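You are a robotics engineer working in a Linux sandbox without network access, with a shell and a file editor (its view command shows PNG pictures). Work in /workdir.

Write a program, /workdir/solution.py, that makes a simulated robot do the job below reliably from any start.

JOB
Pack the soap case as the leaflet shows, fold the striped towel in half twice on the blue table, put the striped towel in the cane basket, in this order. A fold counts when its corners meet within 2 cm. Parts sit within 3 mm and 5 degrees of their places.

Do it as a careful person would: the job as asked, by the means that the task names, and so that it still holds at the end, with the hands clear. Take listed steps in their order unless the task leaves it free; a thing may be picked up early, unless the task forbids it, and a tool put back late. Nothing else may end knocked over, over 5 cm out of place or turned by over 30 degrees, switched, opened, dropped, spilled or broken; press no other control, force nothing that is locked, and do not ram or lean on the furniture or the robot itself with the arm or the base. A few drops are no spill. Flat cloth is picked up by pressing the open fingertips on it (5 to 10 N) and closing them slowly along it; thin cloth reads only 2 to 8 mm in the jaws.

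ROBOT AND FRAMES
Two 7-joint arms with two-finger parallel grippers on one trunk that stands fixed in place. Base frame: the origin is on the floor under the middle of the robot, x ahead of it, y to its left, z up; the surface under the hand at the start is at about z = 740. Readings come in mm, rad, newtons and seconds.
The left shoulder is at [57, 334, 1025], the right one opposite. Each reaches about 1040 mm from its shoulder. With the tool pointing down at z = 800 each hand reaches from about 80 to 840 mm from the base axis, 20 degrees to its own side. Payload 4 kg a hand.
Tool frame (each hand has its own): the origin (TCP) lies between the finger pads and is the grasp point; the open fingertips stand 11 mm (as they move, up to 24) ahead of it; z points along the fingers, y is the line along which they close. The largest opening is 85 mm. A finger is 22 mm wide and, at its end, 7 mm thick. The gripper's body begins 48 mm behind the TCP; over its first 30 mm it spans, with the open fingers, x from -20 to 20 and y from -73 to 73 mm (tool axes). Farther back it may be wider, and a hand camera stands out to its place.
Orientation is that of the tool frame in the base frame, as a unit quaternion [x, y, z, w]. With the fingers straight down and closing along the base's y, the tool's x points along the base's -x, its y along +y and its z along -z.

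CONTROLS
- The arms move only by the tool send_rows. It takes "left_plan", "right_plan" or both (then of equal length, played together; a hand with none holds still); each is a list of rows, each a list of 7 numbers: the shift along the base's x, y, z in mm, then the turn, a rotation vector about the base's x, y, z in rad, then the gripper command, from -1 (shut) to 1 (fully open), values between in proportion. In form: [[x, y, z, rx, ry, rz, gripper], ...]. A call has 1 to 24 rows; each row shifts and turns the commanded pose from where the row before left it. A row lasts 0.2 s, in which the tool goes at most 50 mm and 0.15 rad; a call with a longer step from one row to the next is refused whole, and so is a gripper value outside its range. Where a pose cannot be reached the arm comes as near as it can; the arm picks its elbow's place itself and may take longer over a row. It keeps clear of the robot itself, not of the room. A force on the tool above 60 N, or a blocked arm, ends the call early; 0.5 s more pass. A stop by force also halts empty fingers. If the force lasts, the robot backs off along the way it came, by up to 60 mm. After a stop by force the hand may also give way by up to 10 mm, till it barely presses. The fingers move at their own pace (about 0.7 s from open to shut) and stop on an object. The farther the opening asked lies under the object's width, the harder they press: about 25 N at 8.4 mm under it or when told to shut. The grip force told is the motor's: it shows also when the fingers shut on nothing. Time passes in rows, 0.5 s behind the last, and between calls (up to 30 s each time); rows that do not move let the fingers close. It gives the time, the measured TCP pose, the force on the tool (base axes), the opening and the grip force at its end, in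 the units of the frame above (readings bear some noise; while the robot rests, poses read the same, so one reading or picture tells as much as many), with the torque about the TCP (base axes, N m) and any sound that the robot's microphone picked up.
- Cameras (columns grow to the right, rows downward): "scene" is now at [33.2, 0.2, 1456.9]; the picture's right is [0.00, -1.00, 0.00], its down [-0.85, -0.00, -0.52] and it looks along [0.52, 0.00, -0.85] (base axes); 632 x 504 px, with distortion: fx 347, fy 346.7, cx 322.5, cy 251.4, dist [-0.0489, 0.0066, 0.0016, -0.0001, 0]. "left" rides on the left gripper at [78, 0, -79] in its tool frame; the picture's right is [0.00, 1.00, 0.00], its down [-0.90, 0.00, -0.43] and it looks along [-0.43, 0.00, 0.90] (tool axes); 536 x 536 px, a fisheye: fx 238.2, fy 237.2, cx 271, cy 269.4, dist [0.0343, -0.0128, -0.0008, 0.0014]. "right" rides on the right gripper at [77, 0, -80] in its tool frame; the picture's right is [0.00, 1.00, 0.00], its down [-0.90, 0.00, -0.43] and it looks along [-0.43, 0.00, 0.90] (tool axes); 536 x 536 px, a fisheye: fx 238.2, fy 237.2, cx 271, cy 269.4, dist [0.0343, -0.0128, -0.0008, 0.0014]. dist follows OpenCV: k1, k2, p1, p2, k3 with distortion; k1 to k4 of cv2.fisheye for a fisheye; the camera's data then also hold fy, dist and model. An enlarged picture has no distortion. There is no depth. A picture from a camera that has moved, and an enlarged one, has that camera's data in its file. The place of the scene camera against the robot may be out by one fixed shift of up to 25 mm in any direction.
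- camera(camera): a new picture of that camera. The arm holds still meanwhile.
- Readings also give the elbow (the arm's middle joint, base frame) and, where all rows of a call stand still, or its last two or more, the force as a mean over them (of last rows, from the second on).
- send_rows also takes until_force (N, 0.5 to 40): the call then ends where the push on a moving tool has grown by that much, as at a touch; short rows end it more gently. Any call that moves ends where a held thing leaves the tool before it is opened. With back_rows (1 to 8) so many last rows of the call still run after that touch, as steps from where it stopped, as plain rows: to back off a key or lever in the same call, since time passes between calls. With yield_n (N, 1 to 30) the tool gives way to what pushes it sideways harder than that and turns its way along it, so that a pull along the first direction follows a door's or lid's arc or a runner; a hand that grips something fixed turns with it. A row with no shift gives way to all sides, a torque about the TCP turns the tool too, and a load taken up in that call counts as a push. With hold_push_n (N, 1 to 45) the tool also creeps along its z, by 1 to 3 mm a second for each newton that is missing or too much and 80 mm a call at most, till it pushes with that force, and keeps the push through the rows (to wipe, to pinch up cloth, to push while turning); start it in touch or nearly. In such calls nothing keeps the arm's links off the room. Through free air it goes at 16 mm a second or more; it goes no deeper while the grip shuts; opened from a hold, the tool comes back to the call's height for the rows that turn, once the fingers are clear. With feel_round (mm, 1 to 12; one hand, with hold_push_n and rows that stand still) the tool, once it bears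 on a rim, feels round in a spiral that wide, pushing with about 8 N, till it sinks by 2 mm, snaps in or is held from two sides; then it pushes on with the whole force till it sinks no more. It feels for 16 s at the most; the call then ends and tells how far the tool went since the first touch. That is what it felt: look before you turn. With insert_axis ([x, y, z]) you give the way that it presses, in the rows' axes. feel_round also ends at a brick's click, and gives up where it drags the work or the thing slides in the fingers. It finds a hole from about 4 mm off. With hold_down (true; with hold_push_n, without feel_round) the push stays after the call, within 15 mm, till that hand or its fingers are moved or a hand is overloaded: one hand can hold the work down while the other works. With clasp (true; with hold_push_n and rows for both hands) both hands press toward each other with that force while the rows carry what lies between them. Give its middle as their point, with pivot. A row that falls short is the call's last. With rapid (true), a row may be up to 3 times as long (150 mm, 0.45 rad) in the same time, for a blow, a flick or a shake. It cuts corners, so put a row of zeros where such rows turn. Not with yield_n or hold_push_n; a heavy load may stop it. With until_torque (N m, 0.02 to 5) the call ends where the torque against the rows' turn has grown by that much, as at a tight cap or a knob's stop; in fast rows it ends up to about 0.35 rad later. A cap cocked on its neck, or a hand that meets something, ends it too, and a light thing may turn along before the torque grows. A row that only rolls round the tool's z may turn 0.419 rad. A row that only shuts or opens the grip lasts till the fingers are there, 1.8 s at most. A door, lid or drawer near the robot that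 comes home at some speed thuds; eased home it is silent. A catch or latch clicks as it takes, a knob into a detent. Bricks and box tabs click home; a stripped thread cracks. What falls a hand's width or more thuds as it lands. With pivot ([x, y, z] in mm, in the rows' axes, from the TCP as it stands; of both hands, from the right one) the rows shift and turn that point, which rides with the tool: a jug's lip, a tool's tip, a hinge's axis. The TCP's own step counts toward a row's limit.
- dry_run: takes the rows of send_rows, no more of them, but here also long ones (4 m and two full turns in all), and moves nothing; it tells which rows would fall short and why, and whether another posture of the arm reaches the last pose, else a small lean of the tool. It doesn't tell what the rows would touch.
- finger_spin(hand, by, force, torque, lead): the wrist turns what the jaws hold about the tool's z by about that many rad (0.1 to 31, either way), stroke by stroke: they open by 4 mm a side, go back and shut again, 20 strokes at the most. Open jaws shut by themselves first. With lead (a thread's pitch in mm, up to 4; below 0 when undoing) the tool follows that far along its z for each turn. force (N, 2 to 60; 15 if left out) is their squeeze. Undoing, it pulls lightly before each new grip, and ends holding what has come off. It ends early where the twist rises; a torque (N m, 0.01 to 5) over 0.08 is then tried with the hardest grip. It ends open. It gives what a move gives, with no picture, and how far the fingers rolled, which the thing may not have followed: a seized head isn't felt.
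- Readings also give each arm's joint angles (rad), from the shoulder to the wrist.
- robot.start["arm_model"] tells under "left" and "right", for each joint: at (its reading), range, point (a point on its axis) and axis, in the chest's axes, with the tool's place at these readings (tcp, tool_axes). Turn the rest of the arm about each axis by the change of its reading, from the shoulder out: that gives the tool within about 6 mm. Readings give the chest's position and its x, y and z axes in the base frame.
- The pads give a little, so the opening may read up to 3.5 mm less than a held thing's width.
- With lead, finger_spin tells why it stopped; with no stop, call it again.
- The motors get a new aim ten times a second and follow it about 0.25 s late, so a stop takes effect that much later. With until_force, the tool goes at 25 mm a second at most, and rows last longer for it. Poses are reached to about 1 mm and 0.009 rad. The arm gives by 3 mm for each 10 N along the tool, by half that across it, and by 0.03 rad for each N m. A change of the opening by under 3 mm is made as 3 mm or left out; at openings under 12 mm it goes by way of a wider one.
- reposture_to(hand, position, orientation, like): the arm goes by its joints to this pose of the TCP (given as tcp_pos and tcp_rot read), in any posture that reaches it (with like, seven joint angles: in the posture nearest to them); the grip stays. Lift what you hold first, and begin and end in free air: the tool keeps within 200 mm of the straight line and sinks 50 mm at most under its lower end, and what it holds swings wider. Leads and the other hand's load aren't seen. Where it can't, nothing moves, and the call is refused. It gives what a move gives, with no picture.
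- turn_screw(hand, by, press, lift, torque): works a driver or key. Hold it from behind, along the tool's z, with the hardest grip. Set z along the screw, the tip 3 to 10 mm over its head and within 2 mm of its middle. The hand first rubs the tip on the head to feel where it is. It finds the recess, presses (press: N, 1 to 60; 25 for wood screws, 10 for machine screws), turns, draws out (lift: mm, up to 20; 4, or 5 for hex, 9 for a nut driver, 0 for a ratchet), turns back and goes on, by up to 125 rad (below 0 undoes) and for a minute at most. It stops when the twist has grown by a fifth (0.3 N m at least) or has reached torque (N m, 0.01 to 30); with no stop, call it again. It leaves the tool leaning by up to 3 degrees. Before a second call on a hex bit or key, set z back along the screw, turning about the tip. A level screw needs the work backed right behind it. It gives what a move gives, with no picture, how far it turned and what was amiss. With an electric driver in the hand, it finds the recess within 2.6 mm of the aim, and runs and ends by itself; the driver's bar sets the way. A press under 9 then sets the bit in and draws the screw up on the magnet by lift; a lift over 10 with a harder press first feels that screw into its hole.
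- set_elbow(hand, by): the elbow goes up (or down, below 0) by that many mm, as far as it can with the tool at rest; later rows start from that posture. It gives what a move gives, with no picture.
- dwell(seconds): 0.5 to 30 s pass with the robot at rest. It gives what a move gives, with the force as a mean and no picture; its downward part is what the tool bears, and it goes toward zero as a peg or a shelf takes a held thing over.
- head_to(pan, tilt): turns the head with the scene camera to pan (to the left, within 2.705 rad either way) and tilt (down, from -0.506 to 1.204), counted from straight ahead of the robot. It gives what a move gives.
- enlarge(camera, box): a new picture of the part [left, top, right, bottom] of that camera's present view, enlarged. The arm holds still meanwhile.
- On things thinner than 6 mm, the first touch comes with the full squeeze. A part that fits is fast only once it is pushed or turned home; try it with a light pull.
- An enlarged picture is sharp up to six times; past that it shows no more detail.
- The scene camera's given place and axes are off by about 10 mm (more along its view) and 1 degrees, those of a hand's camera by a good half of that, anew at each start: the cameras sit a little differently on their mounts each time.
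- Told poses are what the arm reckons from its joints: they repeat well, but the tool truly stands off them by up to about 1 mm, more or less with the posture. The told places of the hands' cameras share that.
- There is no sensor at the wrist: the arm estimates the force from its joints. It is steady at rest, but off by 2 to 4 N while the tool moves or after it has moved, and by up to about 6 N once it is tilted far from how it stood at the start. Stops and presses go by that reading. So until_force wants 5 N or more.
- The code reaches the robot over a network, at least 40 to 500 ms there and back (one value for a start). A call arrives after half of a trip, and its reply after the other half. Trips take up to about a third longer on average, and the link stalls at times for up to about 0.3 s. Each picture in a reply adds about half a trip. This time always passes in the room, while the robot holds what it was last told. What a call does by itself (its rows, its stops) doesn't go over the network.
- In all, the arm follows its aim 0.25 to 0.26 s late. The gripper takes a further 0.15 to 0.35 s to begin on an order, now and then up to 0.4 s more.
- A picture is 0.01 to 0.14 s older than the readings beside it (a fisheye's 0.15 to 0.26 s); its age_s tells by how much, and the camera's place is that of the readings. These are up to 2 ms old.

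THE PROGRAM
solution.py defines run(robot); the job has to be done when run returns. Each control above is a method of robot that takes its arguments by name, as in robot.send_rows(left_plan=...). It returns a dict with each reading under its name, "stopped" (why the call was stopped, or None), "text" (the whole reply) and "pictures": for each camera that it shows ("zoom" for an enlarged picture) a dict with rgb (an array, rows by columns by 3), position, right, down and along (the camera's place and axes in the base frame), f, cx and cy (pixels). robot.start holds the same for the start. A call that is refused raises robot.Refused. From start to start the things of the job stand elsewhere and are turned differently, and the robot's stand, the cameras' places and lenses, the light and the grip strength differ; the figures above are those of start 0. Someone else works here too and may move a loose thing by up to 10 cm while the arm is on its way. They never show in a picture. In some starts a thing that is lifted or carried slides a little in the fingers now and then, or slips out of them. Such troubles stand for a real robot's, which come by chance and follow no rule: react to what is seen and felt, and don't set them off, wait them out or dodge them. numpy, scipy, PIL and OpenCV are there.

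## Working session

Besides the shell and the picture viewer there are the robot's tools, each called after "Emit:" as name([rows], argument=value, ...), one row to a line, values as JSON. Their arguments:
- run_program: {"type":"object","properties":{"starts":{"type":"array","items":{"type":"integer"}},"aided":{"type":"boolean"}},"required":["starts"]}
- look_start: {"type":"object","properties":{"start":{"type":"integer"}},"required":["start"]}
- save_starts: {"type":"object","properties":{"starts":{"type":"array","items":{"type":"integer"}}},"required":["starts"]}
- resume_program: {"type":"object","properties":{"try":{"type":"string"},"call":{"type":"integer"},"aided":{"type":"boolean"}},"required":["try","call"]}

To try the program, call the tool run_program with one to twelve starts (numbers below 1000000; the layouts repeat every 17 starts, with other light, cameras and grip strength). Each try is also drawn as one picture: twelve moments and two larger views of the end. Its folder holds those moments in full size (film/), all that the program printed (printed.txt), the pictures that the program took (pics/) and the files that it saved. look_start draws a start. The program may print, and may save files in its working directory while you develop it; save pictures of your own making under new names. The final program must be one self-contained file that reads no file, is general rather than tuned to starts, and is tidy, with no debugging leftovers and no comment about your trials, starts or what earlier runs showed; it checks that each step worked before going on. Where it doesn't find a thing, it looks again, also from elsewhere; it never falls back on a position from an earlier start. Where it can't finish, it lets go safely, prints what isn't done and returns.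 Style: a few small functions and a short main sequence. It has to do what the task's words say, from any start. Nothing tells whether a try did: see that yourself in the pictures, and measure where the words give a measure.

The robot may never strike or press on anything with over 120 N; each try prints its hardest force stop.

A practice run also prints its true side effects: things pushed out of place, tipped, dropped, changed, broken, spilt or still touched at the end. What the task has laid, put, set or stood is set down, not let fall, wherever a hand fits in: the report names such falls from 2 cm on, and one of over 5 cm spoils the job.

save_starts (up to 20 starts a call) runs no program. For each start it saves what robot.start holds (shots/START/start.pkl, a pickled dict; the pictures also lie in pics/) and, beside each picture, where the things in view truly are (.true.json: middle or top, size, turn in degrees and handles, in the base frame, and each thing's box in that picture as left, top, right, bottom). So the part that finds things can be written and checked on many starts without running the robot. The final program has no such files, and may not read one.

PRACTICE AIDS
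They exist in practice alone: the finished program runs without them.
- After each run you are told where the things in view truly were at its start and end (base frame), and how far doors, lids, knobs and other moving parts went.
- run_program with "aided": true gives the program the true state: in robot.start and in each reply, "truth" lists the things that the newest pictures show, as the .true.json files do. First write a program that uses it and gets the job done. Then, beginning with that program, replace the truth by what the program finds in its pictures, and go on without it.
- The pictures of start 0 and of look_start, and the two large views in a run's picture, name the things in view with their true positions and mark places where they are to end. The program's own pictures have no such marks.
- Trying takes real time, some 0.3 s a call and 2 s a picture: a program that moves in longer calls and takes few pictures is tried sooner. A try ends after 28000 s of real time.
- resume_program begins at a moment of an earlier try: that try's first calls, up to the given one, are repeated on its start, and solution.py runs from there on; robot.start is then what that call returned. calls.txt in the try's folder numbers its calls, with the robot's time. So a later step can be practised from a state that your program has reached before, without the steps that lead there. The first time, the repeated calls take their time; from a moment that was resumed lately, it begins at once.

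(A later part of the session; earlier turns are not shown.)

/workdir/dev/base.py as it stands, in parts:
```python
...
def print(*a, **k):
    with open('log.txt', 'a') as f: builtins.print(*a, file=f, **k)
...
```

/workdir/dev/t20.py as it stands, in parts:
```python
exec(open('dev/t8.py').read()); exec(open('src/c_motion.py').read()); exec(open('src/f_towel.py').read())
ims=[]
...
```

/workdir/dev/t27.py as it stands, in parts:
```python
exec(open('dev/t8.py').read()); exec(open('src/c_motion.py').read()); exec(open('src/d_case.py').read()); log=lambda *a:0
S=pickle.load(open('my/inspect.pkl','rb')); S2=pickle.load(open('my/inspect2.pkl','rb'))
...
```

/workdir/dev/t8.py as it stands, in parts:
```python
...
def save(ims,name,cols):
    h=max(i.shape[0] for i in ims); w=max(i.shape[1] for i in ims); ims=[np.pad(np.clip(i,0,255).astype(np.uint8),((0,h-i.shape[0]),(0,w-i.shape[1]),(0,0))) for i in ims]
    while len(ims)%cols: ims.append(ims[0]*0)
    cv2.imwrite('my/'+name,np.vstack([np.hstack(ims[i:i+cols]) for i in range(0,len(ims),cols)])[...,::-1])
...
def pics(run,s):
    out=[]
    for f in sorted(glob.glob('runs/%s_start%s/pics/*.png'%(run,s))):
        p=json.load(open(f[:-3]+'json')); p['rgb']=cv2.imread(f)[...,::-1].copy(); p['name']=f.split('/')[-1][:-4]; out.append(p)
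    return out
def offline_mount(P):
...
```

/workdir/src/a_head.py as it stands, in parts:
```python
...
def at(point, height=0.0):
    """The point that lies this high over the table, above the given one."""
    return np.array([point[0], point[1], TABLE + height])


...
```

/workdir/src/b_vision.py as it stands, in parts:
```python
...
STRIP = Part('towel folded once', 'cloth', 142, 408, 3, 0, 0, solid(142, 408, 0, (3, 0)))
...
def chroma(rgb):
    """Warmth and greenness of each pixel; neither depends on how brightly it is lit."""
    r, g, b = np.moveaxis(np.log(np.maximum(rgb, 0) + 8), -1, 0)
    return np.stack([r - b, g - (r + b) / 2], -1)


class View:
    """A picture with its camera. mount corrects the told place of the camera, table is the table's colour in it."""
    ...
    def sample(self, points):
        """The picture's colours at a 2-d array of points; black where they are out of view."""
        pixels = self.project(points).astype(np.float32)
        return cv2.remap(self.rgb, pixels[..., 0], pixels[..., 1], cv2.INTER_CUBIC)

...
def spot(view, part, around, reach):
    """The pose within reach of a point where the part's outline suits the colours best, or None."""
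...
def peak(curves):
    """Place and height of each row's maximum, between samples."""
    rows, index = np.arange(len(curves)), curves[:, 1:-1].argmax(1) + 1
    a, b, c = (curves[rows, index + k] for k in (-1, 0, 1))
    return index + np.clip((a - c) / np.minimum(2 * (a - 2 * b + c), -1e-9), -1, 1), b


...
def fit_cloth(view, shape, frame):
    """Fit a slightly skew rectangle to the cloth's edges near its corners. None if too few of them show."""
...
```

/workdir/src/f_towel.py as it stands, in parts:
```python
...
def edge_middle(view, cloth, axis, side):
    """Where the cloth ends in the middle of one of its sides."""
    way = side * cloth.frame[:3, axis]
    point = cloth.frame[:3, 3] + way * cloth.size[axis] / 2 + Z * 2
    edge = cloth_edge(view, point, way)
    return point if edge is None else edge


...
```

Emit:
run_program(starts=[5712,5713,5714,5715,5716,5717,5718,5719,5720,5721,5722,5723])

```text
start 5712: the program ran to its end; ended at 351 s after 173 calls; force stops 0; side effects: none; picture: runs/068_start5712/film.png
truly, at the start (base frame, mm): copper soap case middle [551.0, 253.0, 756.0], turned -86.0 degrees; soap strainer middle [434.0, 226.0, 761.0], turned -87.0 degrees; laurel soap middle [609.0, 495.0, 757.0], turned 88.0 degrees; rose soap middle [688.0, 474.0, 757.0], turned 161.0 degrees; pumice stone middle [716.0, 380.0, 757.0], turned -65.0 degrees; henna pot middle [366.0, 207.0, 757.0], turned 81.0 degrees; copper case lid middle [733.0, 247.0, 769.0], turned -90.0 degrees; striped towel middle [547.0, -65.0, 741.0], its own corners [[410.0, 145.0, 748.0], [401.0, -255.0, 741.0], [678.0, -271.0, 741.0], [686.0, 130.0, 741.0]], 100% lying open; blue table top [700.0, -20.0, 740.0], turned -90.0 degrees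; hamam basket top [604.0, -418.0, 745.0], turned -89.0 degrees
truly, at the end (base frame, mm): copper soap case middle [554.0, 248.0, 756.0], turned -86.0 degrees; soap strainer middle [554.0, 248.0, 765.0], turned -86.0 degrees; copper case lid middle [555.0, 249.0, 791.0], turned -86.0 degrees; striped towel middle [612.0, -418.0, 750.0], its own corners [[512.0, -351.0, 746.0], [521.0, -357.0, 750.0], [516.0, -351.0, 748.0], [515.0, -360.0, 748.0]], 27% lying open; blue table top [700.0, -20.0, 740.0], turned -90.0 degrees; hamam basket top [604.0, -418.0, 745.0], turned -89.0 degrees; cane basket middle [604.0, -418.0, 760.0], turned -89.0 degrees
The job is done.

start 5713: the program ran to its end; ended at 355 s after 179 calls; force stops 0; side effects: none; picture: runs/068_start5713/film.png
truly, at the start (base frame, mm): copper soap case middle [564.0, 273.0, 756.0], turned -94.0 degrees; soap strainer middle [435.0, 306.0, 761.0], turned -103.0 degrees; laurel soap middle [773.0, 286.0, 757.0], turned 14.0 degrees; rose soap middle [566.0, 430.0, 757.0], turned -101.0 degrees; pumice stone middle [734.0, 440.0, 757.0], turned 49.0 degrees; henna pot middle [675.0, 502.0, 757.0], turned -1.0 degrees; copper case lid middle [678.0, 273.0, 769.0], turned -85.0 degrees; striped towel middle [596.0, -67.0, 741.0], its own corners [[427.0, 121.0, 741.0], [480.0, -276.0, 741.0], [756.0, -250.0, 741.0], [703.0, 147.0, 741.0]], 100% lying open; blue table top [700.0, -20.0, 740.0], turned -90.0 degrees; hamam basket top [542.0, -417.0, 745.0], turned -85.0 degrees; cane basket middle [542.0, -417.0, 760.0], turned -85.0 degrees
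truly, at the end (base frame, mm): copper soap case middle [567.0, 268.0, 756.0], turned -94.0 degrees; soap strainer middle [567.0, 268.0, 765.0], turned -94.0 degrees; rose soap middle [569.0, 290.0, 767.0], turned -94.0 degrees; copper case lid middle [568.0, 268.0, 791.0], turned -94.0 degrees; striped towel middle [540.0, -410.0, 754.0], its own corners [[438.0, -352.0, 746.0], [446.0, -361.0, 751.0], [437.0, -361.0, 749.0], [440.0, -360.0, 748.0]], 26% lying open; blue table top [700.0, -20.0, 740.0], turned -90.0 degrees; hamam basket top [542.0, -417.0, 745.0], turned -85.0 degrees; cane basket middle [542.0, -417.0, 760.0], turned -85.0 degrees
The job is done.

start 5714: the program ran to its end; ended at 377 s after 187 calls; force stops 0; side effects: none; picture: runs/068_start5714/film.png
truly, at the start (base frame, mm): copper soap case middle [592.0, 217.0, 756.0], turned -88.0 degrees; soap strainer middle [460.0, 210.0, 761.0], turned -83.0 degrees; laurel soap middle [662.0, 383.0, 757.0], turned -109.0 degrees; rose soap middle [531.0, 425.0, 757.0], turned -54.0 degrees; pumice stone middle [444.0, 364.0, 757.0], turned 18.0 degrees; henna pot middle [701.0, 440.0, 757.0], turned 90.0 degrees; copper case lid middle [752.0, 269.0, 769.0], turned -87.0 degrees; striped towel middle [599.0, -119.0, 741.0], its own corners [[448.0, 84.0, 741.0], [464.0, -317.0, 741.0], [742.0, -316.0, 741.0], [725.0, 85.0, 741.0]], 100% lying open; blue table top [750.0, -70.0, 740.0], turned -90.0 degrees; hamam basket top [655.0, -466.0, 745.0], turned -81.0 degrees
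truly, at the end (base frame, mm): copper soap case middle [596.0, 214.0, 756.0], turned -88.0 degrees; soap strainer middle [596.0, 214.0, 765.0], turned -88.0 degrees; copper case lid middle [597.0, 214.0, 791.0], turned -88.0 degrees; striped towel middle [658.0, -457.0, 750.0], its own corners [[551.0, -403.0, 746.0], [561.0, -406.0, 751.0], [555.0, -399.0, 749.0], [555.0, -412.0, 748.0]], 26% lying open; blue table top [750.0, -70.0, 740.0], turned -90.0 degrees; hamam basket top [655.0, -466.0, 745.0], turned -81.0 degrees; cane basket middle [655.0, -466.0, 760.0], turned -81.0 degrees
The job is done.

start 5715: the program ran to its end; ended at 358 s after 184 calls; force stops 0; side effects: none; picture: runs/068_start5715/film.png
truly, at the start (base frame, mm): copper soap case middle [598.0, 331.0, 756.0], turned -93.0 degrees; soap strainer middle [463.0, 303.0, 761.0], turned 115.0 degrees; laurel soap middle [531.0, 466.0, 757.0], turned -72.0 degrees; rose soap middle [514.0, 555.0, 757.0], turned -40.0 degrees; pumice stone middle [610.0, 552.0, 757.0], turned 90.0 degrees; henna pot middle [444.0, 484.0, 757.0], turned 111.0 degrees; copper case lid middle [746.0, 337.0, 769.0], turned -100.0 degrees; striped towel middle [653.0, -6.0, 741.0], its own corners [[502.0, 197.0, 741.0], [518.0, -204.0, 741.0], [796.0, -203.0, 741.0], [779.0, 197.0, 741.0]], 100% lying open; blue table top [750.0, 30.0, 740.0], turned -90.0 degrees; hamam basket top [573.0, -345.0, 745.0], turned -84.0 degrees
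truly, at the end (base frame, mm): copper soap case middle [602.0, 335.0, 756.0], turned -93.0 degrees; soap strainer middle [602.0, 334.0, 765.0], turned 88.0 degrees; laurel soap middle [605.0, 396.0, 767.0], turned -92.0 degrees; copper case lid middle [602.0, 335.0, 791.0], turned -93.0 degrees; striped towel middle [579.0, -333.0, 750.0], its own corners [[475.0, -275.0, 746.0], [483.0, -282.0, 751.0], [477.0, -277.0, 749.0], [478.0, -283.0, 748.0]], 26% lying open; blue table top [750.0, 30.0, 740.0], turned -90.0 degrees; hamam basket top [573.0, -345.0, 745.0], turned -84.0 degrees; cane basket middle [573.0, -345.0, 760.0], turned -84.0 degrees
The job is done.

start 5716: the program ran to its end; ended at 409 s after 208 calls; force stops 0; side effects: none; picture: runs/068_start5716/film.png
truly, at the start (base frame, mm): copper soap case middle [604.0, 452.0, 756.0], turned -171.0 degrees; soap strainer middle [535.0, 155.0, 761.0], turned 7.0 degrees; laurel soap middle [531.0, 298.0, 757.0], turned -133.0 degrees; rose soap middle [756.0, 441.0, 757.0], turned 122.0 degrees; pumice stone middle [808.0, 344.0, 757.0], turned -121.0 degrees; henna pot middle [732.0, 341.0, 757.0], turned 23.0 degrees; copper case lid middle [719.0, 194.0, 769.0], turned 88.0 degrees; striped towel middle [620.0, -111.0, 741.0], its own corners [[466.0, 90.0, 741.0], [488.0, -311.0, 741.0], [765.0, -306.0, 741.0], [743.0, 95.0, 741.0]], 100% lying open; blue table top [750.0, -70.0, 740.0], turned -90.0 degrees; hamam basket top [683.0, -460.0, 745.0], turned -87.0 degrees; cane basket middle [683.0, -460.0, 760.0], turned -87.0 degrees
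truly, at the end (base frame, mm): copper soap case middle [606.0, 460.0, 756.0], turned -171.0 degrees; soap strainer middle [607.0, 460.0, 765.0], turned 9.0 degrees; laurel soap middle [665.0, 469.0, 767.0], turned 9.0 degrees; rose soap middle [629.0, 464.0, 767.0], turned -171.0 degrees; pumice stone middle [581.0, 456.0, 767.0], turned 13.0 degrees; henna pot middle [547.0, 450.0, 767.0], turned 156.0 degrees; copper case lid middle [607.0, 460.0, 791.0], turned -171.0 degrees; striped towel middle [691.0, -462.0, 750.0], its own corners [[594.0, -391.0, 746.0], [600.0, -402.0, 751.0], [593.0, -400.0, 749.0], [595.0, -399.0, 747.0]], 25% lying open; blue table top [750.0, -70.0, 740.0], turned -90.0 degrees; hamam basket top [683.0, -460.0, 745.0], turned -87.0 degrees; cane basket middle [683.0, -460.0, 760.0], turned -87.0 degrees
Trying again: the lid does not go over the rim.
The job is done.

start 5717: the program ran to its end; ended at 324 s after 183 calls; force stops 0; side effects: none; picture: runs/068_start5717/film.png
truly, at the start (base frame, mm): copper soap case middle [550.0, 194.0, 756.0], turned 87.0 degrees; soap strainer middle [416.0, 240.0, 761.0], turned -97.0 degrees; laurel soap middle [443.0, 425.0, 757.0], turned -107.0 degrees; rose soap middle [628.0, 340.0, 757.0], turned -164.0 degrees; pumice stone middle [716.0, 350.0, 757.0], turned -43.0 degrees; henna pot middle [512.0, 373.0, 757.0], turned 172.0 degrees; copper case lid middle [685.0, 169.0, 769.0], turned -70.0 degrees; striped towel middle [536.0, -146.0, 741.0], its own corners [[374.0, 48.0, 741.0], [412.0, -351.0, 741.0], [689.0, -335.0, 741.0], [649.0, 63.0, 741.0]], 100% lying open; blue table top [700.0, -120.0, 740.0], turned -90.0 degrees; hamam basket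 top [624.0, -521.0, 745.0], turned -67.0 degrees; cane basket middle [624.0, -521.0, 760.0], turned -67.0 degrees
truly, at the end (base frame, mm): copper soap case middle [554.0, 190.0, 756.0], turned 87.0 degrees; soap strainer middle [553.0, 190.0, 765.0], turned -93.0 degrees; rose soap middle [555.0, 212.0, 767.0], turned -93.0 degrees; henna pot middle [550.0, 126.0, 767.0], turned 156.0 degrees; copper case lid middle [554.0, 189.0, 791.0], turned -93.0 degrees; striped towel middle [631.0, -507.0, 749.0], its own corners [[514.0, -488.0, 746.0], [523.0, -491.0, 750.0], [517.0, -486.0, 748.0], [519.0, -494.0, 748.0]], 27% lying open; blue table top [700.0, -120.0, 740.0], turned -90.0 degrees; hamam basket top [624.0, -521.0, 745.0], turned -67.0 degrees; cane basket middle [624.0, -521.0, 760.0], turned -67.0 degrees
The job is done.

start 5718: the program ran to its end; ended at 363 s after 190 calls; force stops 0; side effects: none; picture: runs/068_start5718/film.png
truly, at the start (base frame, mm): copper soap case middle [564.0, 241.0, 756.0], turned -85.0 degrees; soap strainer middle [410.0, 264.0, 761.0], turned -81.0 degrees; laurel soap middle [720.0, 509.0, 757.0], turned 87.0 degrees; rose soap middle [678.0, 423.0, 757.0], turned 146.0 degrees; pumice stone middle [522.0, 394.0, 757.0], turned 14.0 degrees; henna pot middle [439.0, 457.0, 757.0], turned 161.0 degrees; copper case lid middle [727.0, 264.0, 769.0], turned -77.0 degrees; striped towel middle [563.0, -69.0, 741.0], its own corners [[407.0, 130.0, 741.0], [433.0, -270.0, 741.0], [710.0, -263.0, 741.0], [685.0, 137.0, 741.0]], 100% lying open; blue table top [700.0, -20.0, 740.0], turned -90.0 degrees; hamam basket top [618.0, -430.0, 745.0], turned -64.0 degrees; cane basket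 middle [618.0, -430.0, 760.0], turned -64.0 degrees
truly, at the end (base frame, mm): copper soap case middle [568.0, 237.0, 756.0], turned -85.0 degrees; soap strainer middle [568.0, 238.0, 765.0], turned -85.0 degrees; pumice stone middle [570.0, 212.0, 767.0], turned 0.0 degrees; copper case lid middle [568.0, 237.0, 791.0], turned -85.0 degrees; striped towel middle [621.0, -415.0, 750.0], its own corners [[502.0, -394.0, 746.0], [514.0, -400.0, 751.0], [507.0, -395.0, 749.0], [507.0, -405.0, 748.0]], 26% lying open; blue table top [700.0, -20.0, 740.0], turned -90.0 degrees; hamam basket top [618.0, -430.0, 745.0], turned -64.0 degrees; cane basket middle [618.0, -430.0, 760.0], turned -64.0 degrees
Trying again: the pumice stone is not in the jaws.
The job is done.

start 5719: the program ran to its end; ended at 502 s after 269 calls; force stops 0; side effects: none; picture: runs/068_start5719/film.png
truly, at the start (base frame, mm): copper soap case middle [597.0, 359.0, 756.0], turned -86.0 degrees; soap strainer middle [480.0, 360.0, 761.0], turned -109.0 degrees; laurel soap middle [562.0, 544.0, 757.0], turned 179.0 degrees; rose soap middle [734.0, 557.0, 757.0], turned 60.0 degrees; pumice stone middle [446.0, 528.0, 757.0], turned 8.0 degrees; henna pot middle [625.0, 553.0, 757.0], turned -151.0 degrees; copper case lid middle [732.0, 356.0, 769.0], turned -109.0 degrees; striped towel middle [600.0, 1.0, 741.0], its own corners [[441.0, 198.0, 741.0], [473.0, -202.0, 741.0], [750.0, -191.0, 741.0], [718.0, 209.0, 741.0]], 100% lying open; blue table top [750.0, 30.0, 740.0], turned -90.0 degrees; hamam basket top [680.0, -337.0, 745.0], turned -94.0 degrees
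truly, at the end (base frame, mm): copper soap case middle [601.0, 356.0, 756.0], turned -85.0 degrees; soap strainer middle [601.0, 357.0, 765.0], turned -85.0 degrees; laurel soap middle [597.0, 418.0, 767.0], turned 95.0 degrees; rose soap middle [599.0, 378.0, 767.0], turned 94.0 degrees; pumice stone middle [604.0, 333.0, 767.0], turned -1.0 degrees; henna pot middle [607.0, 293.0, 767.0], turned -160.0 degrees; copper case lid middle [602.0, 356.0, 791.0], turned -85.0 degrees; striped towel middle [543.0, -14.0, 745.0], its own corners [[443.0, 50.0, 741.0], [446.0, 40.0, 746.0], [445.0, 48.0, 744.0], [444.0, 40.0, 743.0]], 27% lying open; blue table top [750.0, 30.0, 740.0], turned -90.0 degrees; hamam basket top [680.0, -337.0, 745.0], turned -94.0 degrees; cane basket middle [680.0, -337.0, 760.0], turned -94.0 degrees
Trying again: the towel has moved.
Trying again: the towel has moved.
Trying again: the towel has moved.
Trying again: the towel has moved.
Stopped: the towel folded twice could not be picked up. Not done: put the towel in the basket.

start 5720: the program ran to its end; ended at 376 s after 198 calls; force stops 0; side effects: none; picture: runs/068_start5720/film.png
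truly, at the start (base frame, mm): copper soap case middle [539.0, 154.0, 756.0], turned -87.0 degrees; soap strainer middle [435.0, 165.0, 761.0], turned -97.0 degrees; laurel soap middle [749.0, 412.0, 757.0], turned -21.0 degrees; rose soap middle [604.0, 386.0, 757.0], turned 101.0 degrees; pumice stone middle [540.0, 321.0, 757.0], turned -22.0 degrees; henna pot middle [666.0, 335.0, 757.0], turned 7.0 degrees; copper case lid middle [674.0, 178.0, 769.0], turned -83.0 degrees; striped towel middle [560.0, -150.0, 741.0], its own corners [[393.0, 40.0, 741.0], [441.0, -358.0, 741.0], [718.0, -335.0, 741.0], [669.0, 63.0, 741.0]], 100% lying open; blue table top [700.0, -120.0, 740.0], turned -90.0 degrees; hamam basket top [581.0, -533.0, 745.0], turned -73.0 degrees; cane basket middle [581.0, -533.0, 760.0], turned -73.0 degrees
truly, at the end (base frame, mm): copper soap case middle [542.0, 150.0, 756.0], turned -87.0 degrees; soap strainer middle [543.0, 150.0, 765.0], turned -87.0 degrees; pumice stone middle [544.0, 126.0, 767.0], turned -32.0 degrees; copper case lid middle [543.0, 149.0, 791.0], turned -87.0 degrees; striped towel middle [591.0, -530.0, 751.0], its own corners [[477.0, -505.0, 746.0], [484.0, -500.0, 750.0], [478.0, -499.0, 748.0], [481.0, -510.0, 748.0]], 27% lying open; blue table top [700.0, -120.0, 740.0], turned -90.0 degrees; hamam basket top [581.0, -533.0, 745.0], turned -73.0 degrees; cane basket middle [581.0, -533.0, 760.0], turned -73.0 degrees
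Trying again: the towel's middle stripe does not show.
Trying again: the towel's middle stripe does not show.
Trying again: the towel's middle stripe does not show.
The job is done.

start 5721: the program ran to its end; ended at 337 s after 181 calls; force stops 0; side effects: none; picture: runs/068_start5721/film.png
truly, at the start (base frame, mm): copper soap case middle [604.0, 203.0, 756.0], turned -99.0 degrees; soap strainer middle [486.0, 213.0, 761.0], turned -100.0 degrees; laurel soap middle [537.0, 351.0, 757.0], turned -83.0 degrees; rose soap middle [580.0, 443.0, 757.0], turned 174.0 degrees; pumice stone middle [673.0, 423.0, 757.0], turned 94.0 degrees; henna pot middle [474.0, 421.0, 757.0], turned -168.0 degrees; copper case lid middle [751.0, 197.0, 769.0], turned -70.0 degrees; striped towel middle [649.0, -118.0, 741.0], its own corners [[498.0, 85.0, 741.0], [514.0, -316.0, 741.0], [791.0, -316.0, 741.0], [775.0, 85.0, 741.0]], 100% lying open; blue table top [750.0, -70.0, 740.0], turned -90.0 degrees; hamam basket top [635.0, -458.0, 745.0], turned -76.0 degrees; cane basket middle [635.0, -458.0, 760.0], turned -76.0 degrees
truly, at the end (base frame, mm): copper soap case middle [607.0, 198.0, 756.0], turned -99.0 degrees; soap strainer middle [608.0, 198.0, 765.0], turned -99.0 degrees; laurel soap middle [618.0, 258.0, 767.0], turned -99.0 degrees; rose soap middle [612.0, 219.0, 767.0], turned 81.0 degrees; pumice stone middle [605.0, 173.0, 767.0], turned 72.0 degrees; henna pot middle [597.0, 134.0, 767.0], turned 160.0 degrees; copper case lid middle [608.0, 197.0, 791.0], turned -99.0 degrees; striped towel middle [645.0, -463.0, 751.0], its own corners [[532.0, -414.0, 746.0], [543.0, -425.0, 751.0], [539.0, -419.0, 749.0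], [537.0, -425.0, 748.0]], 26% lying open; blue table top [750.0, -70.0, 740.0], turned -90.0 degrees; hamam basket top [635.0, -458.0, 745.0], turned -76.0 degrees; cane basket middle [635.0, -458.0, 760.0], turned -76.0 degrees
The job is done.

start 5722: the program ran to its end; ended at 425 s after 236 calls; force stops 0; side effects: none; picture: runs/068_start5722/film.png
truly, at the start (base frame, mm): copper soap case middle [564.0, 225.0, 756.0], turned -99.0 degrees; soap strainer middle [462.0, 183.0, 761.0], turned -91.0 degrees; laurel soap middle [552.0, 416.0, 757.0], turned 91.0 degrees; rose soap middle [751.0, 452.0, 757.0], turned -118.0 degrees; pumice stone middle [632.0, 416.0, 757.0], turned -155.0 degrees; henna pot middle [432.0, 358.0, 757.0], turned 63.0 degrees; copper case lid middle [709.0, 248.0, 769.0], turned -86.0 degrees; striped towel middle [599.0, -112.0, 741.0], its own corners [[462.0, 100.0, 741.0], [453.0, -301.0, 741.0], [729.0, -318.0, 741.0], [739.0, 83.0, 741.0]], 100% lying open; blue table top [700.0, -70.0, 740.0], turned -90.0 degrees; hamam basket top [562.0, -477.0, 745.0], turned -104.0 degrees
truly, at the end (base frame, mm): copper soap case middle [569.0, 220.0, 756.0], turned -99.0 degrees; soap strainer middle [570.0, 220.0, 765.0], turned -99.0 degrees; laurel soap middle [580.0, 281.0, 767.0], turned 81.0 degrees; rose soap middle [574.0, 242.0, 767.0], turned -99.0 degrees; pumice stone middle [567.0, 195.0, 767.0], turned -177.0 degrees; copper case lid middle [569.0, 220.0, 791.0], turned -99.0 degrees; striped towel middle [569.0, -476.0, 752.0], its own corners [[481.0, -396.0, 746.0], [491.0, -399.0, 751.0], [487.0, -391.0, 749.0], [483.0, -403.0, 748.0]], 26% lying open; blue table top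 [700.0, -70.0, 740.0], turned -90.0 degrees; hamam basket top [562.0, -477.0, 745.0], turned -104.0 degrees; cane basket middle [562.0, -477.0, 760.0], turned -104.0 degrees
Trying again: the laurel soap has slipped out.
The job is done.

start 5723: the program ran to its end; ended at 393 s after 199 calls; force stops 0; side effects: none; picture: runs/068_start5723/film.png
truly, at the start (base frame, mm): copper soap case middle [589.0, 248.0, 756.0], turned -75.0 degrees; soap strainer middle [430.0, 254.0, 761.0], turned -122.0 degrees; laurel soap middle [397.0, 443.0, 757.0], turned -2.0 degrees; rose soap middle [580.0, 443.0, 757.0], turned -36.0 degrees; pumice stone middle [678.0, 500.0, 757.0], turned -173.0 degrees; henna pot middle [515.0, 385.0, 757.0], turned -86.0 degrees; copper case lid middle [729.0, 295.0, 769.0], turned 95.0 degrees; striped towel middle [579.0, -69.0, 741.0], its own corners [[418.0, 126.0, 741.0], [455.0, -274.0, 741.0], [731.0, -259.0, 741.0], [693.0, 139.0, 741.0]], 100% lying open; blue table top [700.0, -20.0, 740.0], turned -90.0 degrees; hamam basket top [614.0, -440.0, 745.0], turned -117.0 degrees
truly, at the end (base frame, mm): copper soap case middle [594.0, 245.0, 756.0], turned -75.0 degrees; soap strainer middle [593.0, 246.0, 765.0], turned -75.0 degrees; laurel soap middle [577.0, 305.0, 767.0], turned -75.0 degrees; rose soap middle [588.0, 267.0, 767.0], turned -75.0 degrees; henna pot middle [611.0, 185.0, 767.0], turned -84.0 degrees; copper case lid middle [594.0, 245.0, 791.0], turned 105.0 degrees; striped towel middle [626.0, -441.0, 750.0], its own corners [[570.0, -337.0, 746.0], [578.0, -344.0, 751.0], [576.0, -336.0, 749.0], [569.0, -343.0, 748.0]], 27% lying open; blue table top [700.0, -20.0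, 740.0], turned -90.0 degrees; hamam basket top [623.0, -445.0, 745.0], turned -120.0 degrees; cane basket middle [623.0, -445.0, 760.0], turned -120.0 degrees
Trying again: the rose soap is not in the jaws.
The job is done.
```

```bash
cd /workdir
cat > dev/t33.py <<'E'
exec(open('dev/t8.py').read())
P=pics('068',5719); print([p['name'] for p in P[-12:]])
R=[p for p in P if p['name'].endswith('right')]
Q=pics('068',5720); print([p['name'] for p in Q[-16:]])
save([R[-1]['rgb'],R[-4]['rgb'],Q[-13]['rgb'],Q[-11]['rgb']],'a1.png',2)
E
python3 dev/t33.py; sed -n 36,103p src/b_vision.py
```

```text
['250_right', '254_left', '263_left', '265_left', '271_left', '274_right', '279_left', '287_left', '289_left', '296_left', '299_right', '303_left']
['154_left', '156_left', '170_left', '173_left', '177_left', '180_left', '183_left', '201_left', '203_right', '206_right', '209_left', '211_left', '217_left', '221_right', '229_right', '235_right']

def chroma(rgb):
    """Warmth and greenness of each pixel; neither depends on how brightly it is lit."""
    r, g, b = np.moveaxis(np.log(np.maximum(rgb, 0) + 8), -1, 0)
    return np.stack([r - b, g - (r + b) / 2], -1)


class View:
    """A picture with its camera. mount corrects the told place of the camera, table is the table's colour in it."""

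    def __init__(self, picture, mount=np.zeros(6), table=None):
        self.rgb = np.asarray(picture['rgb'], np.float32)
        u, _, vt = np.linalg.svd(np.array([picture['right'], picture['down'], picture['along']]).T)
        self.told = pose(picture['position'], u @ vt)
        self.frame = nudge(self.told, mount)
        self.focal = np.array([picture['f'], picture.get('fy', picture['f'])])
        self.centre = np.array([picture['cx'], picture['cy']])
        self.fisheye = picture.get('model') == 'fisheye'
        self.dist = np.array(picture.get('dist', [0] * 5), float)
        self.white = max(190, .96 * np.percentile(self.rgb[..., 0], 99.5))
        self.table = self.table_colour() if table is None else table

    def table_colour(self):
        colours = chroma(cv2.blur(self.rgb, (5, 5)))[self.rgb.min(-1) > 30]
        warmth = colours[:, 0]
        return np.median(colours[warmth < np.percentile(warmth, 3) + .12], 0)

    def project(self, points, frame=None):
        frame = self.frame if frame is None else frame
        x, y, z = np.moveaxis((np.asarray(points, float) - frame[:3, 3]) @ frame[:3, :3], -1, 0)
        if self.fisheye:
            radius = np.maximum(np.hypot(x, y), 1e-9)
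            angle = np.arctan2(radius, z)
            scale = angle * np.polyval([*self.dist[::-1], 1], angle ** 2) / radius
            return np.stack([x * scale, y * scale], -1) * self.focal + self.centre
        x, y = x / np.maximum(z, 1), y / np.maximum(z, 1)
        k1, k2, p1, p2, k3 = self.dist
        r2 = np.minimum(x * x + y * y, 3)
        scale = np.polyval([k3, k2, k1, 1], r2)
        return np.stack([x * scale + 2 * p1 * x * y + p2 * (r2 + 2 * x * x),
                         y * scale + p1 * (r2 + 2 * y * y) + 2 * p2 * x * y], -1) * self.focal + self.centre

    def sample(self, points):
        """The picture's colours at a 2-d array of points; black where they are out of view."""
        pixels = self.project(points).astype(np.float32)
        return cv2.remap(self.rgb, pixels[..., 0], pixels[..., 1], cv2.INTER_CUBIC)

    def share(self, rgb):
        """For each material, how surely each pixel shows it."""
        colours = chroma(rgb) - self.table
        fits = {name: np.exp(-(((colours - c) / COLOUR_SPREAD) ** 2).sum(-1) / 2) for name, c in COLOURS.items()}
        fits['pink'] += 2 * fits.pop('bleached') * (rgb[..., 0] > 215)
        fits['gold'] += fits.pop('teal')
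        total = sum(fits.values()) + .02
        fits['glare'] = total * (rgb[..., :2].min(-1) > 190)
        fits['cloth'] = (fits['grey'] + fits['pink'] + fits['red']) * (rgb[..., 0] > 60)
        fits['cane'] = total * np.exp(-(((colours - CANE) / COLOUR_SPREAD) ** 2).sum(-1) / 2)
        return {name: (fit / total * (rgb.max(-1) > 18)).astype(np.float32) for name, fit in fits.items()}

    def contrast(self, rgb):
        """Zero on the table, in shade or not, and above zero on everything that lies on it."""
        return abs((rgb[..., 0] + 8) * np.exp(-self.table[0]) - (rgb[..., 2] + 8))

    def cast(self, points, height=0.0):
        """Where the rays through these points meet a level plane."""
        rays = np.asarray(points) - self.frame[:3, 3]
        return self.frame[:3, 3] + rays * ((TABLE + height - self.frame[2, 3]) / rays[..., 2:])
```

View /workdir/my/a1.png

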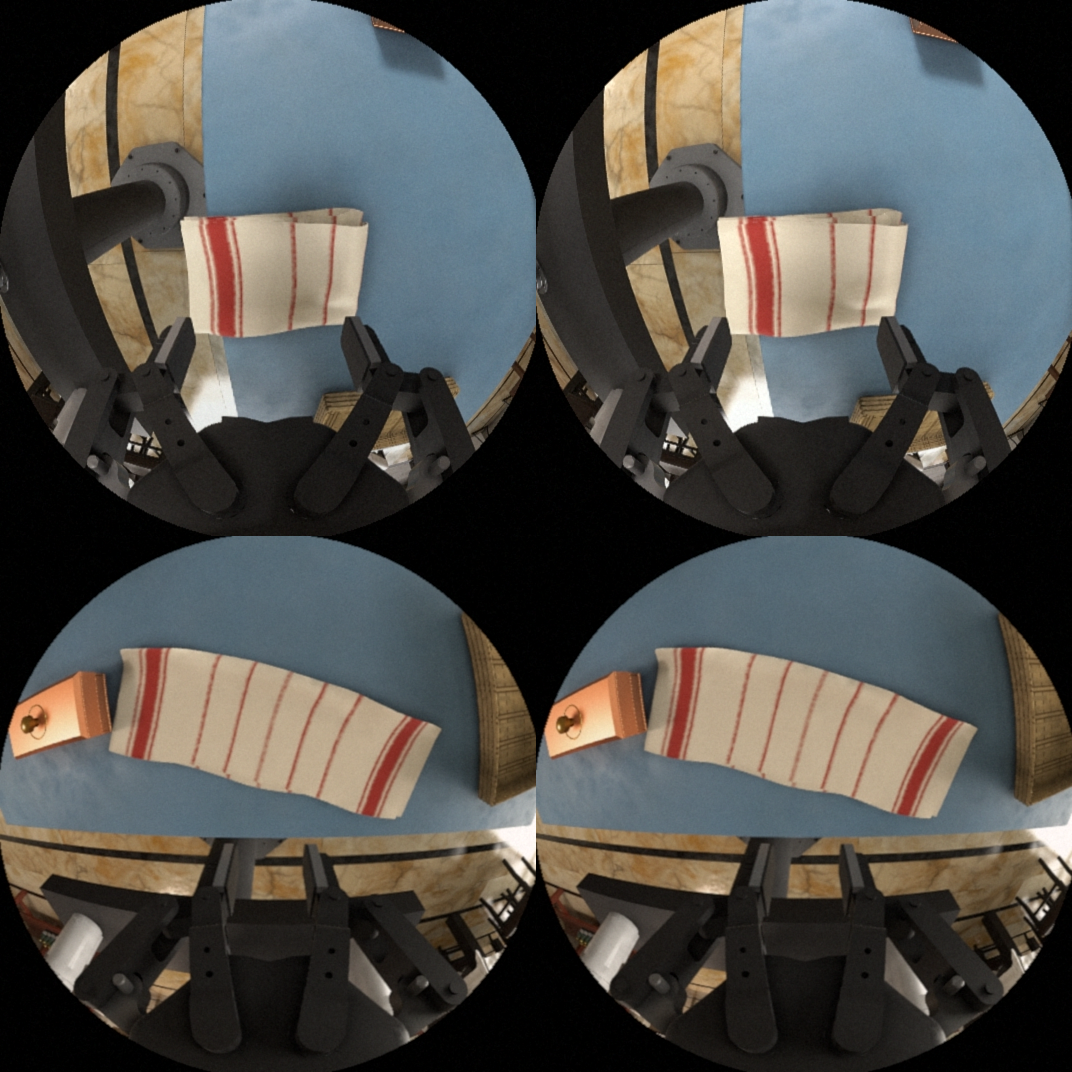

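```bash
cd /workdir; cat > dev/t34.py <<'E'
exec(open('dev/t8.py').read())
exec(open('src/c_motion.py').read()); exec(open('src/e_cloth.py').read()); exec(open('src/f_towel.py').read())
def height(view, point, way, n):
    offsets = np.arange(-20, 20, .5)
    points = point + offsets[:, None] * way + np.arange(-n, n+1)[:, None, None] * np.cross(Z, way)
    redness = -chroma(view.sample(points))[..., 1].mean(0, keepdims=True)
    sm=cv2.GaussianBlur(redness, (13, 1), 2) - np.median(redness)
    index, h = peak(sm); i=int(index[0]); rest=np.r_[sm[0,:max(i-9,0)],sm[0,i+10:]]
    return '%.3f/%.3f@%.1f'%(h[0],rest.max(),offsets[0]+index[0]/2)
for s in list(range(5712,5724))+list(range(4500,4509)):
    P=pics('068' if s>5000 else '061',s); mount,table=offline_mount(P); out=[]
    for p in P:
        if not p['name'].endswith('left') or abs(p['position'][2]-1000)>8 or p['position'][1]>60: continue
        v=View(p,mount,table); f=spot(v,STRIP,at(v.frame[:3,3]),60)
        c=f is not None and fit_cloth(v,STRIP,f)
        if not c or c.size[1]<380 or c.size[0]>170: continue
        across, along = c.frame[:3, 0], c.frame[:3, 1]
        hem, fold = edge_middle(v, c, 0, -1), edge_middle(v, c, 0, 1)
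        out.append(' '.join([height(v,hem+across*5,along,2),height(v,fold-across*8,along,2),height(v,fold-across*10,along,6)]))
    print(s,' | '.join(out[:2]))
E
python3 dev/t34.py 2>&1 | tail -30
```

```text
Traceback (most recent call last):
  File "/workdir/dev/t34.py", line 11, in <module>
    P=pics('068' if s>5000 else '061',s); mount,table=offline_mount(P); out=[]
                                                      ~~~~~~~~~~~~~^^^
  File "<string>", line 23, in offline_mount
NameError: name 'measure' is not defined
```

```bash
cd /workdir; sed -i "s#exec(open('src/c_motion.py').read());#exec(open('src/c_motion.py').read()); exec(open('src/d_case.py').read());#" dev/t34.py; python3 dev/t34.py 2>&1 | tail -30
```

```text
5712 0.066/0.011@-2.0 0.074/0.008@-1.2 0.076/0.007@-1.0
5713 0.081/0.004@-2.0 0.088/0.009@-0.5 0.084/0.008@-0.3
5714 0.065/0.008@-1.9 0.072/0.010@-2.7 0.078/0.016@-2.5
5715 0.074/0.007@-1.3 0.078/0.010@-1.4 0.082/0.011@-1.2
5716 0.062/0.008@-2.4 0.072/0.012@0.3 0.070/0.011@0.7
5717 0.071/0.008@-2.3 0.074/0.006@-1.9 0.078/0.006@-1.7
5718 0.055/0.009@-1.8 0.069/0.013@-1.0 0.071/0.009@-0.8
5719 0.072/0.007@0.8 0.078/0.010@2.4 0.077/0.013@2.4
5720 0.046/0.012@0.9 0.075/0.008@-1.2 0.071/0.012@-1.1 | 0.049/0.008@0.6 0.078/0.012@-1.6 0.073/0.012@-1.4
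5721 0.075/0.011@-1.8 0.069/0.014@-1.7 0.074/0.011@-1.5
5722 0.075/0.008@-1.6 0.079/0.011@0.5 0.078/0.013@0.6
5723 0.071/0.007@-2.5 0.078/0.014@-1.2 0.075/0.011@-0.9
4500 0.070/0.006@-2.7 0.074/0.004@-0.8 0.071/0.012@-0.5
4501 0.053/0.011@-2.0 0.067/0.010@-0.8 0.070/0.011@-0.4
4502 0.066/0.007@-2.8 0.076/0.012@-0.8 0.079/0.010@-0.8
4503 0.067/0.008@-1.4 0.075/0.012@0.1 0.087/0.012@0.1
4504 0.067/0.012@-1.8 0.072/0.008@-1.2 0.078/0.012@-1.1
4505 0.074/0.009@-3.1 0.074/0.014@-2.1 0.081/0.011@-1.9
4506 0.054/0.009@-3.2 0.067/0.014@-0.7 0.071/0.014@-0.5
4507 0.093/0.012@-1.7 0.084/0.012@-1.3 0.095/0.010@-0.9
4508 0.066/0.009@-1.8 0.073/0.011@0.1 0.076/0.011@0.3
```

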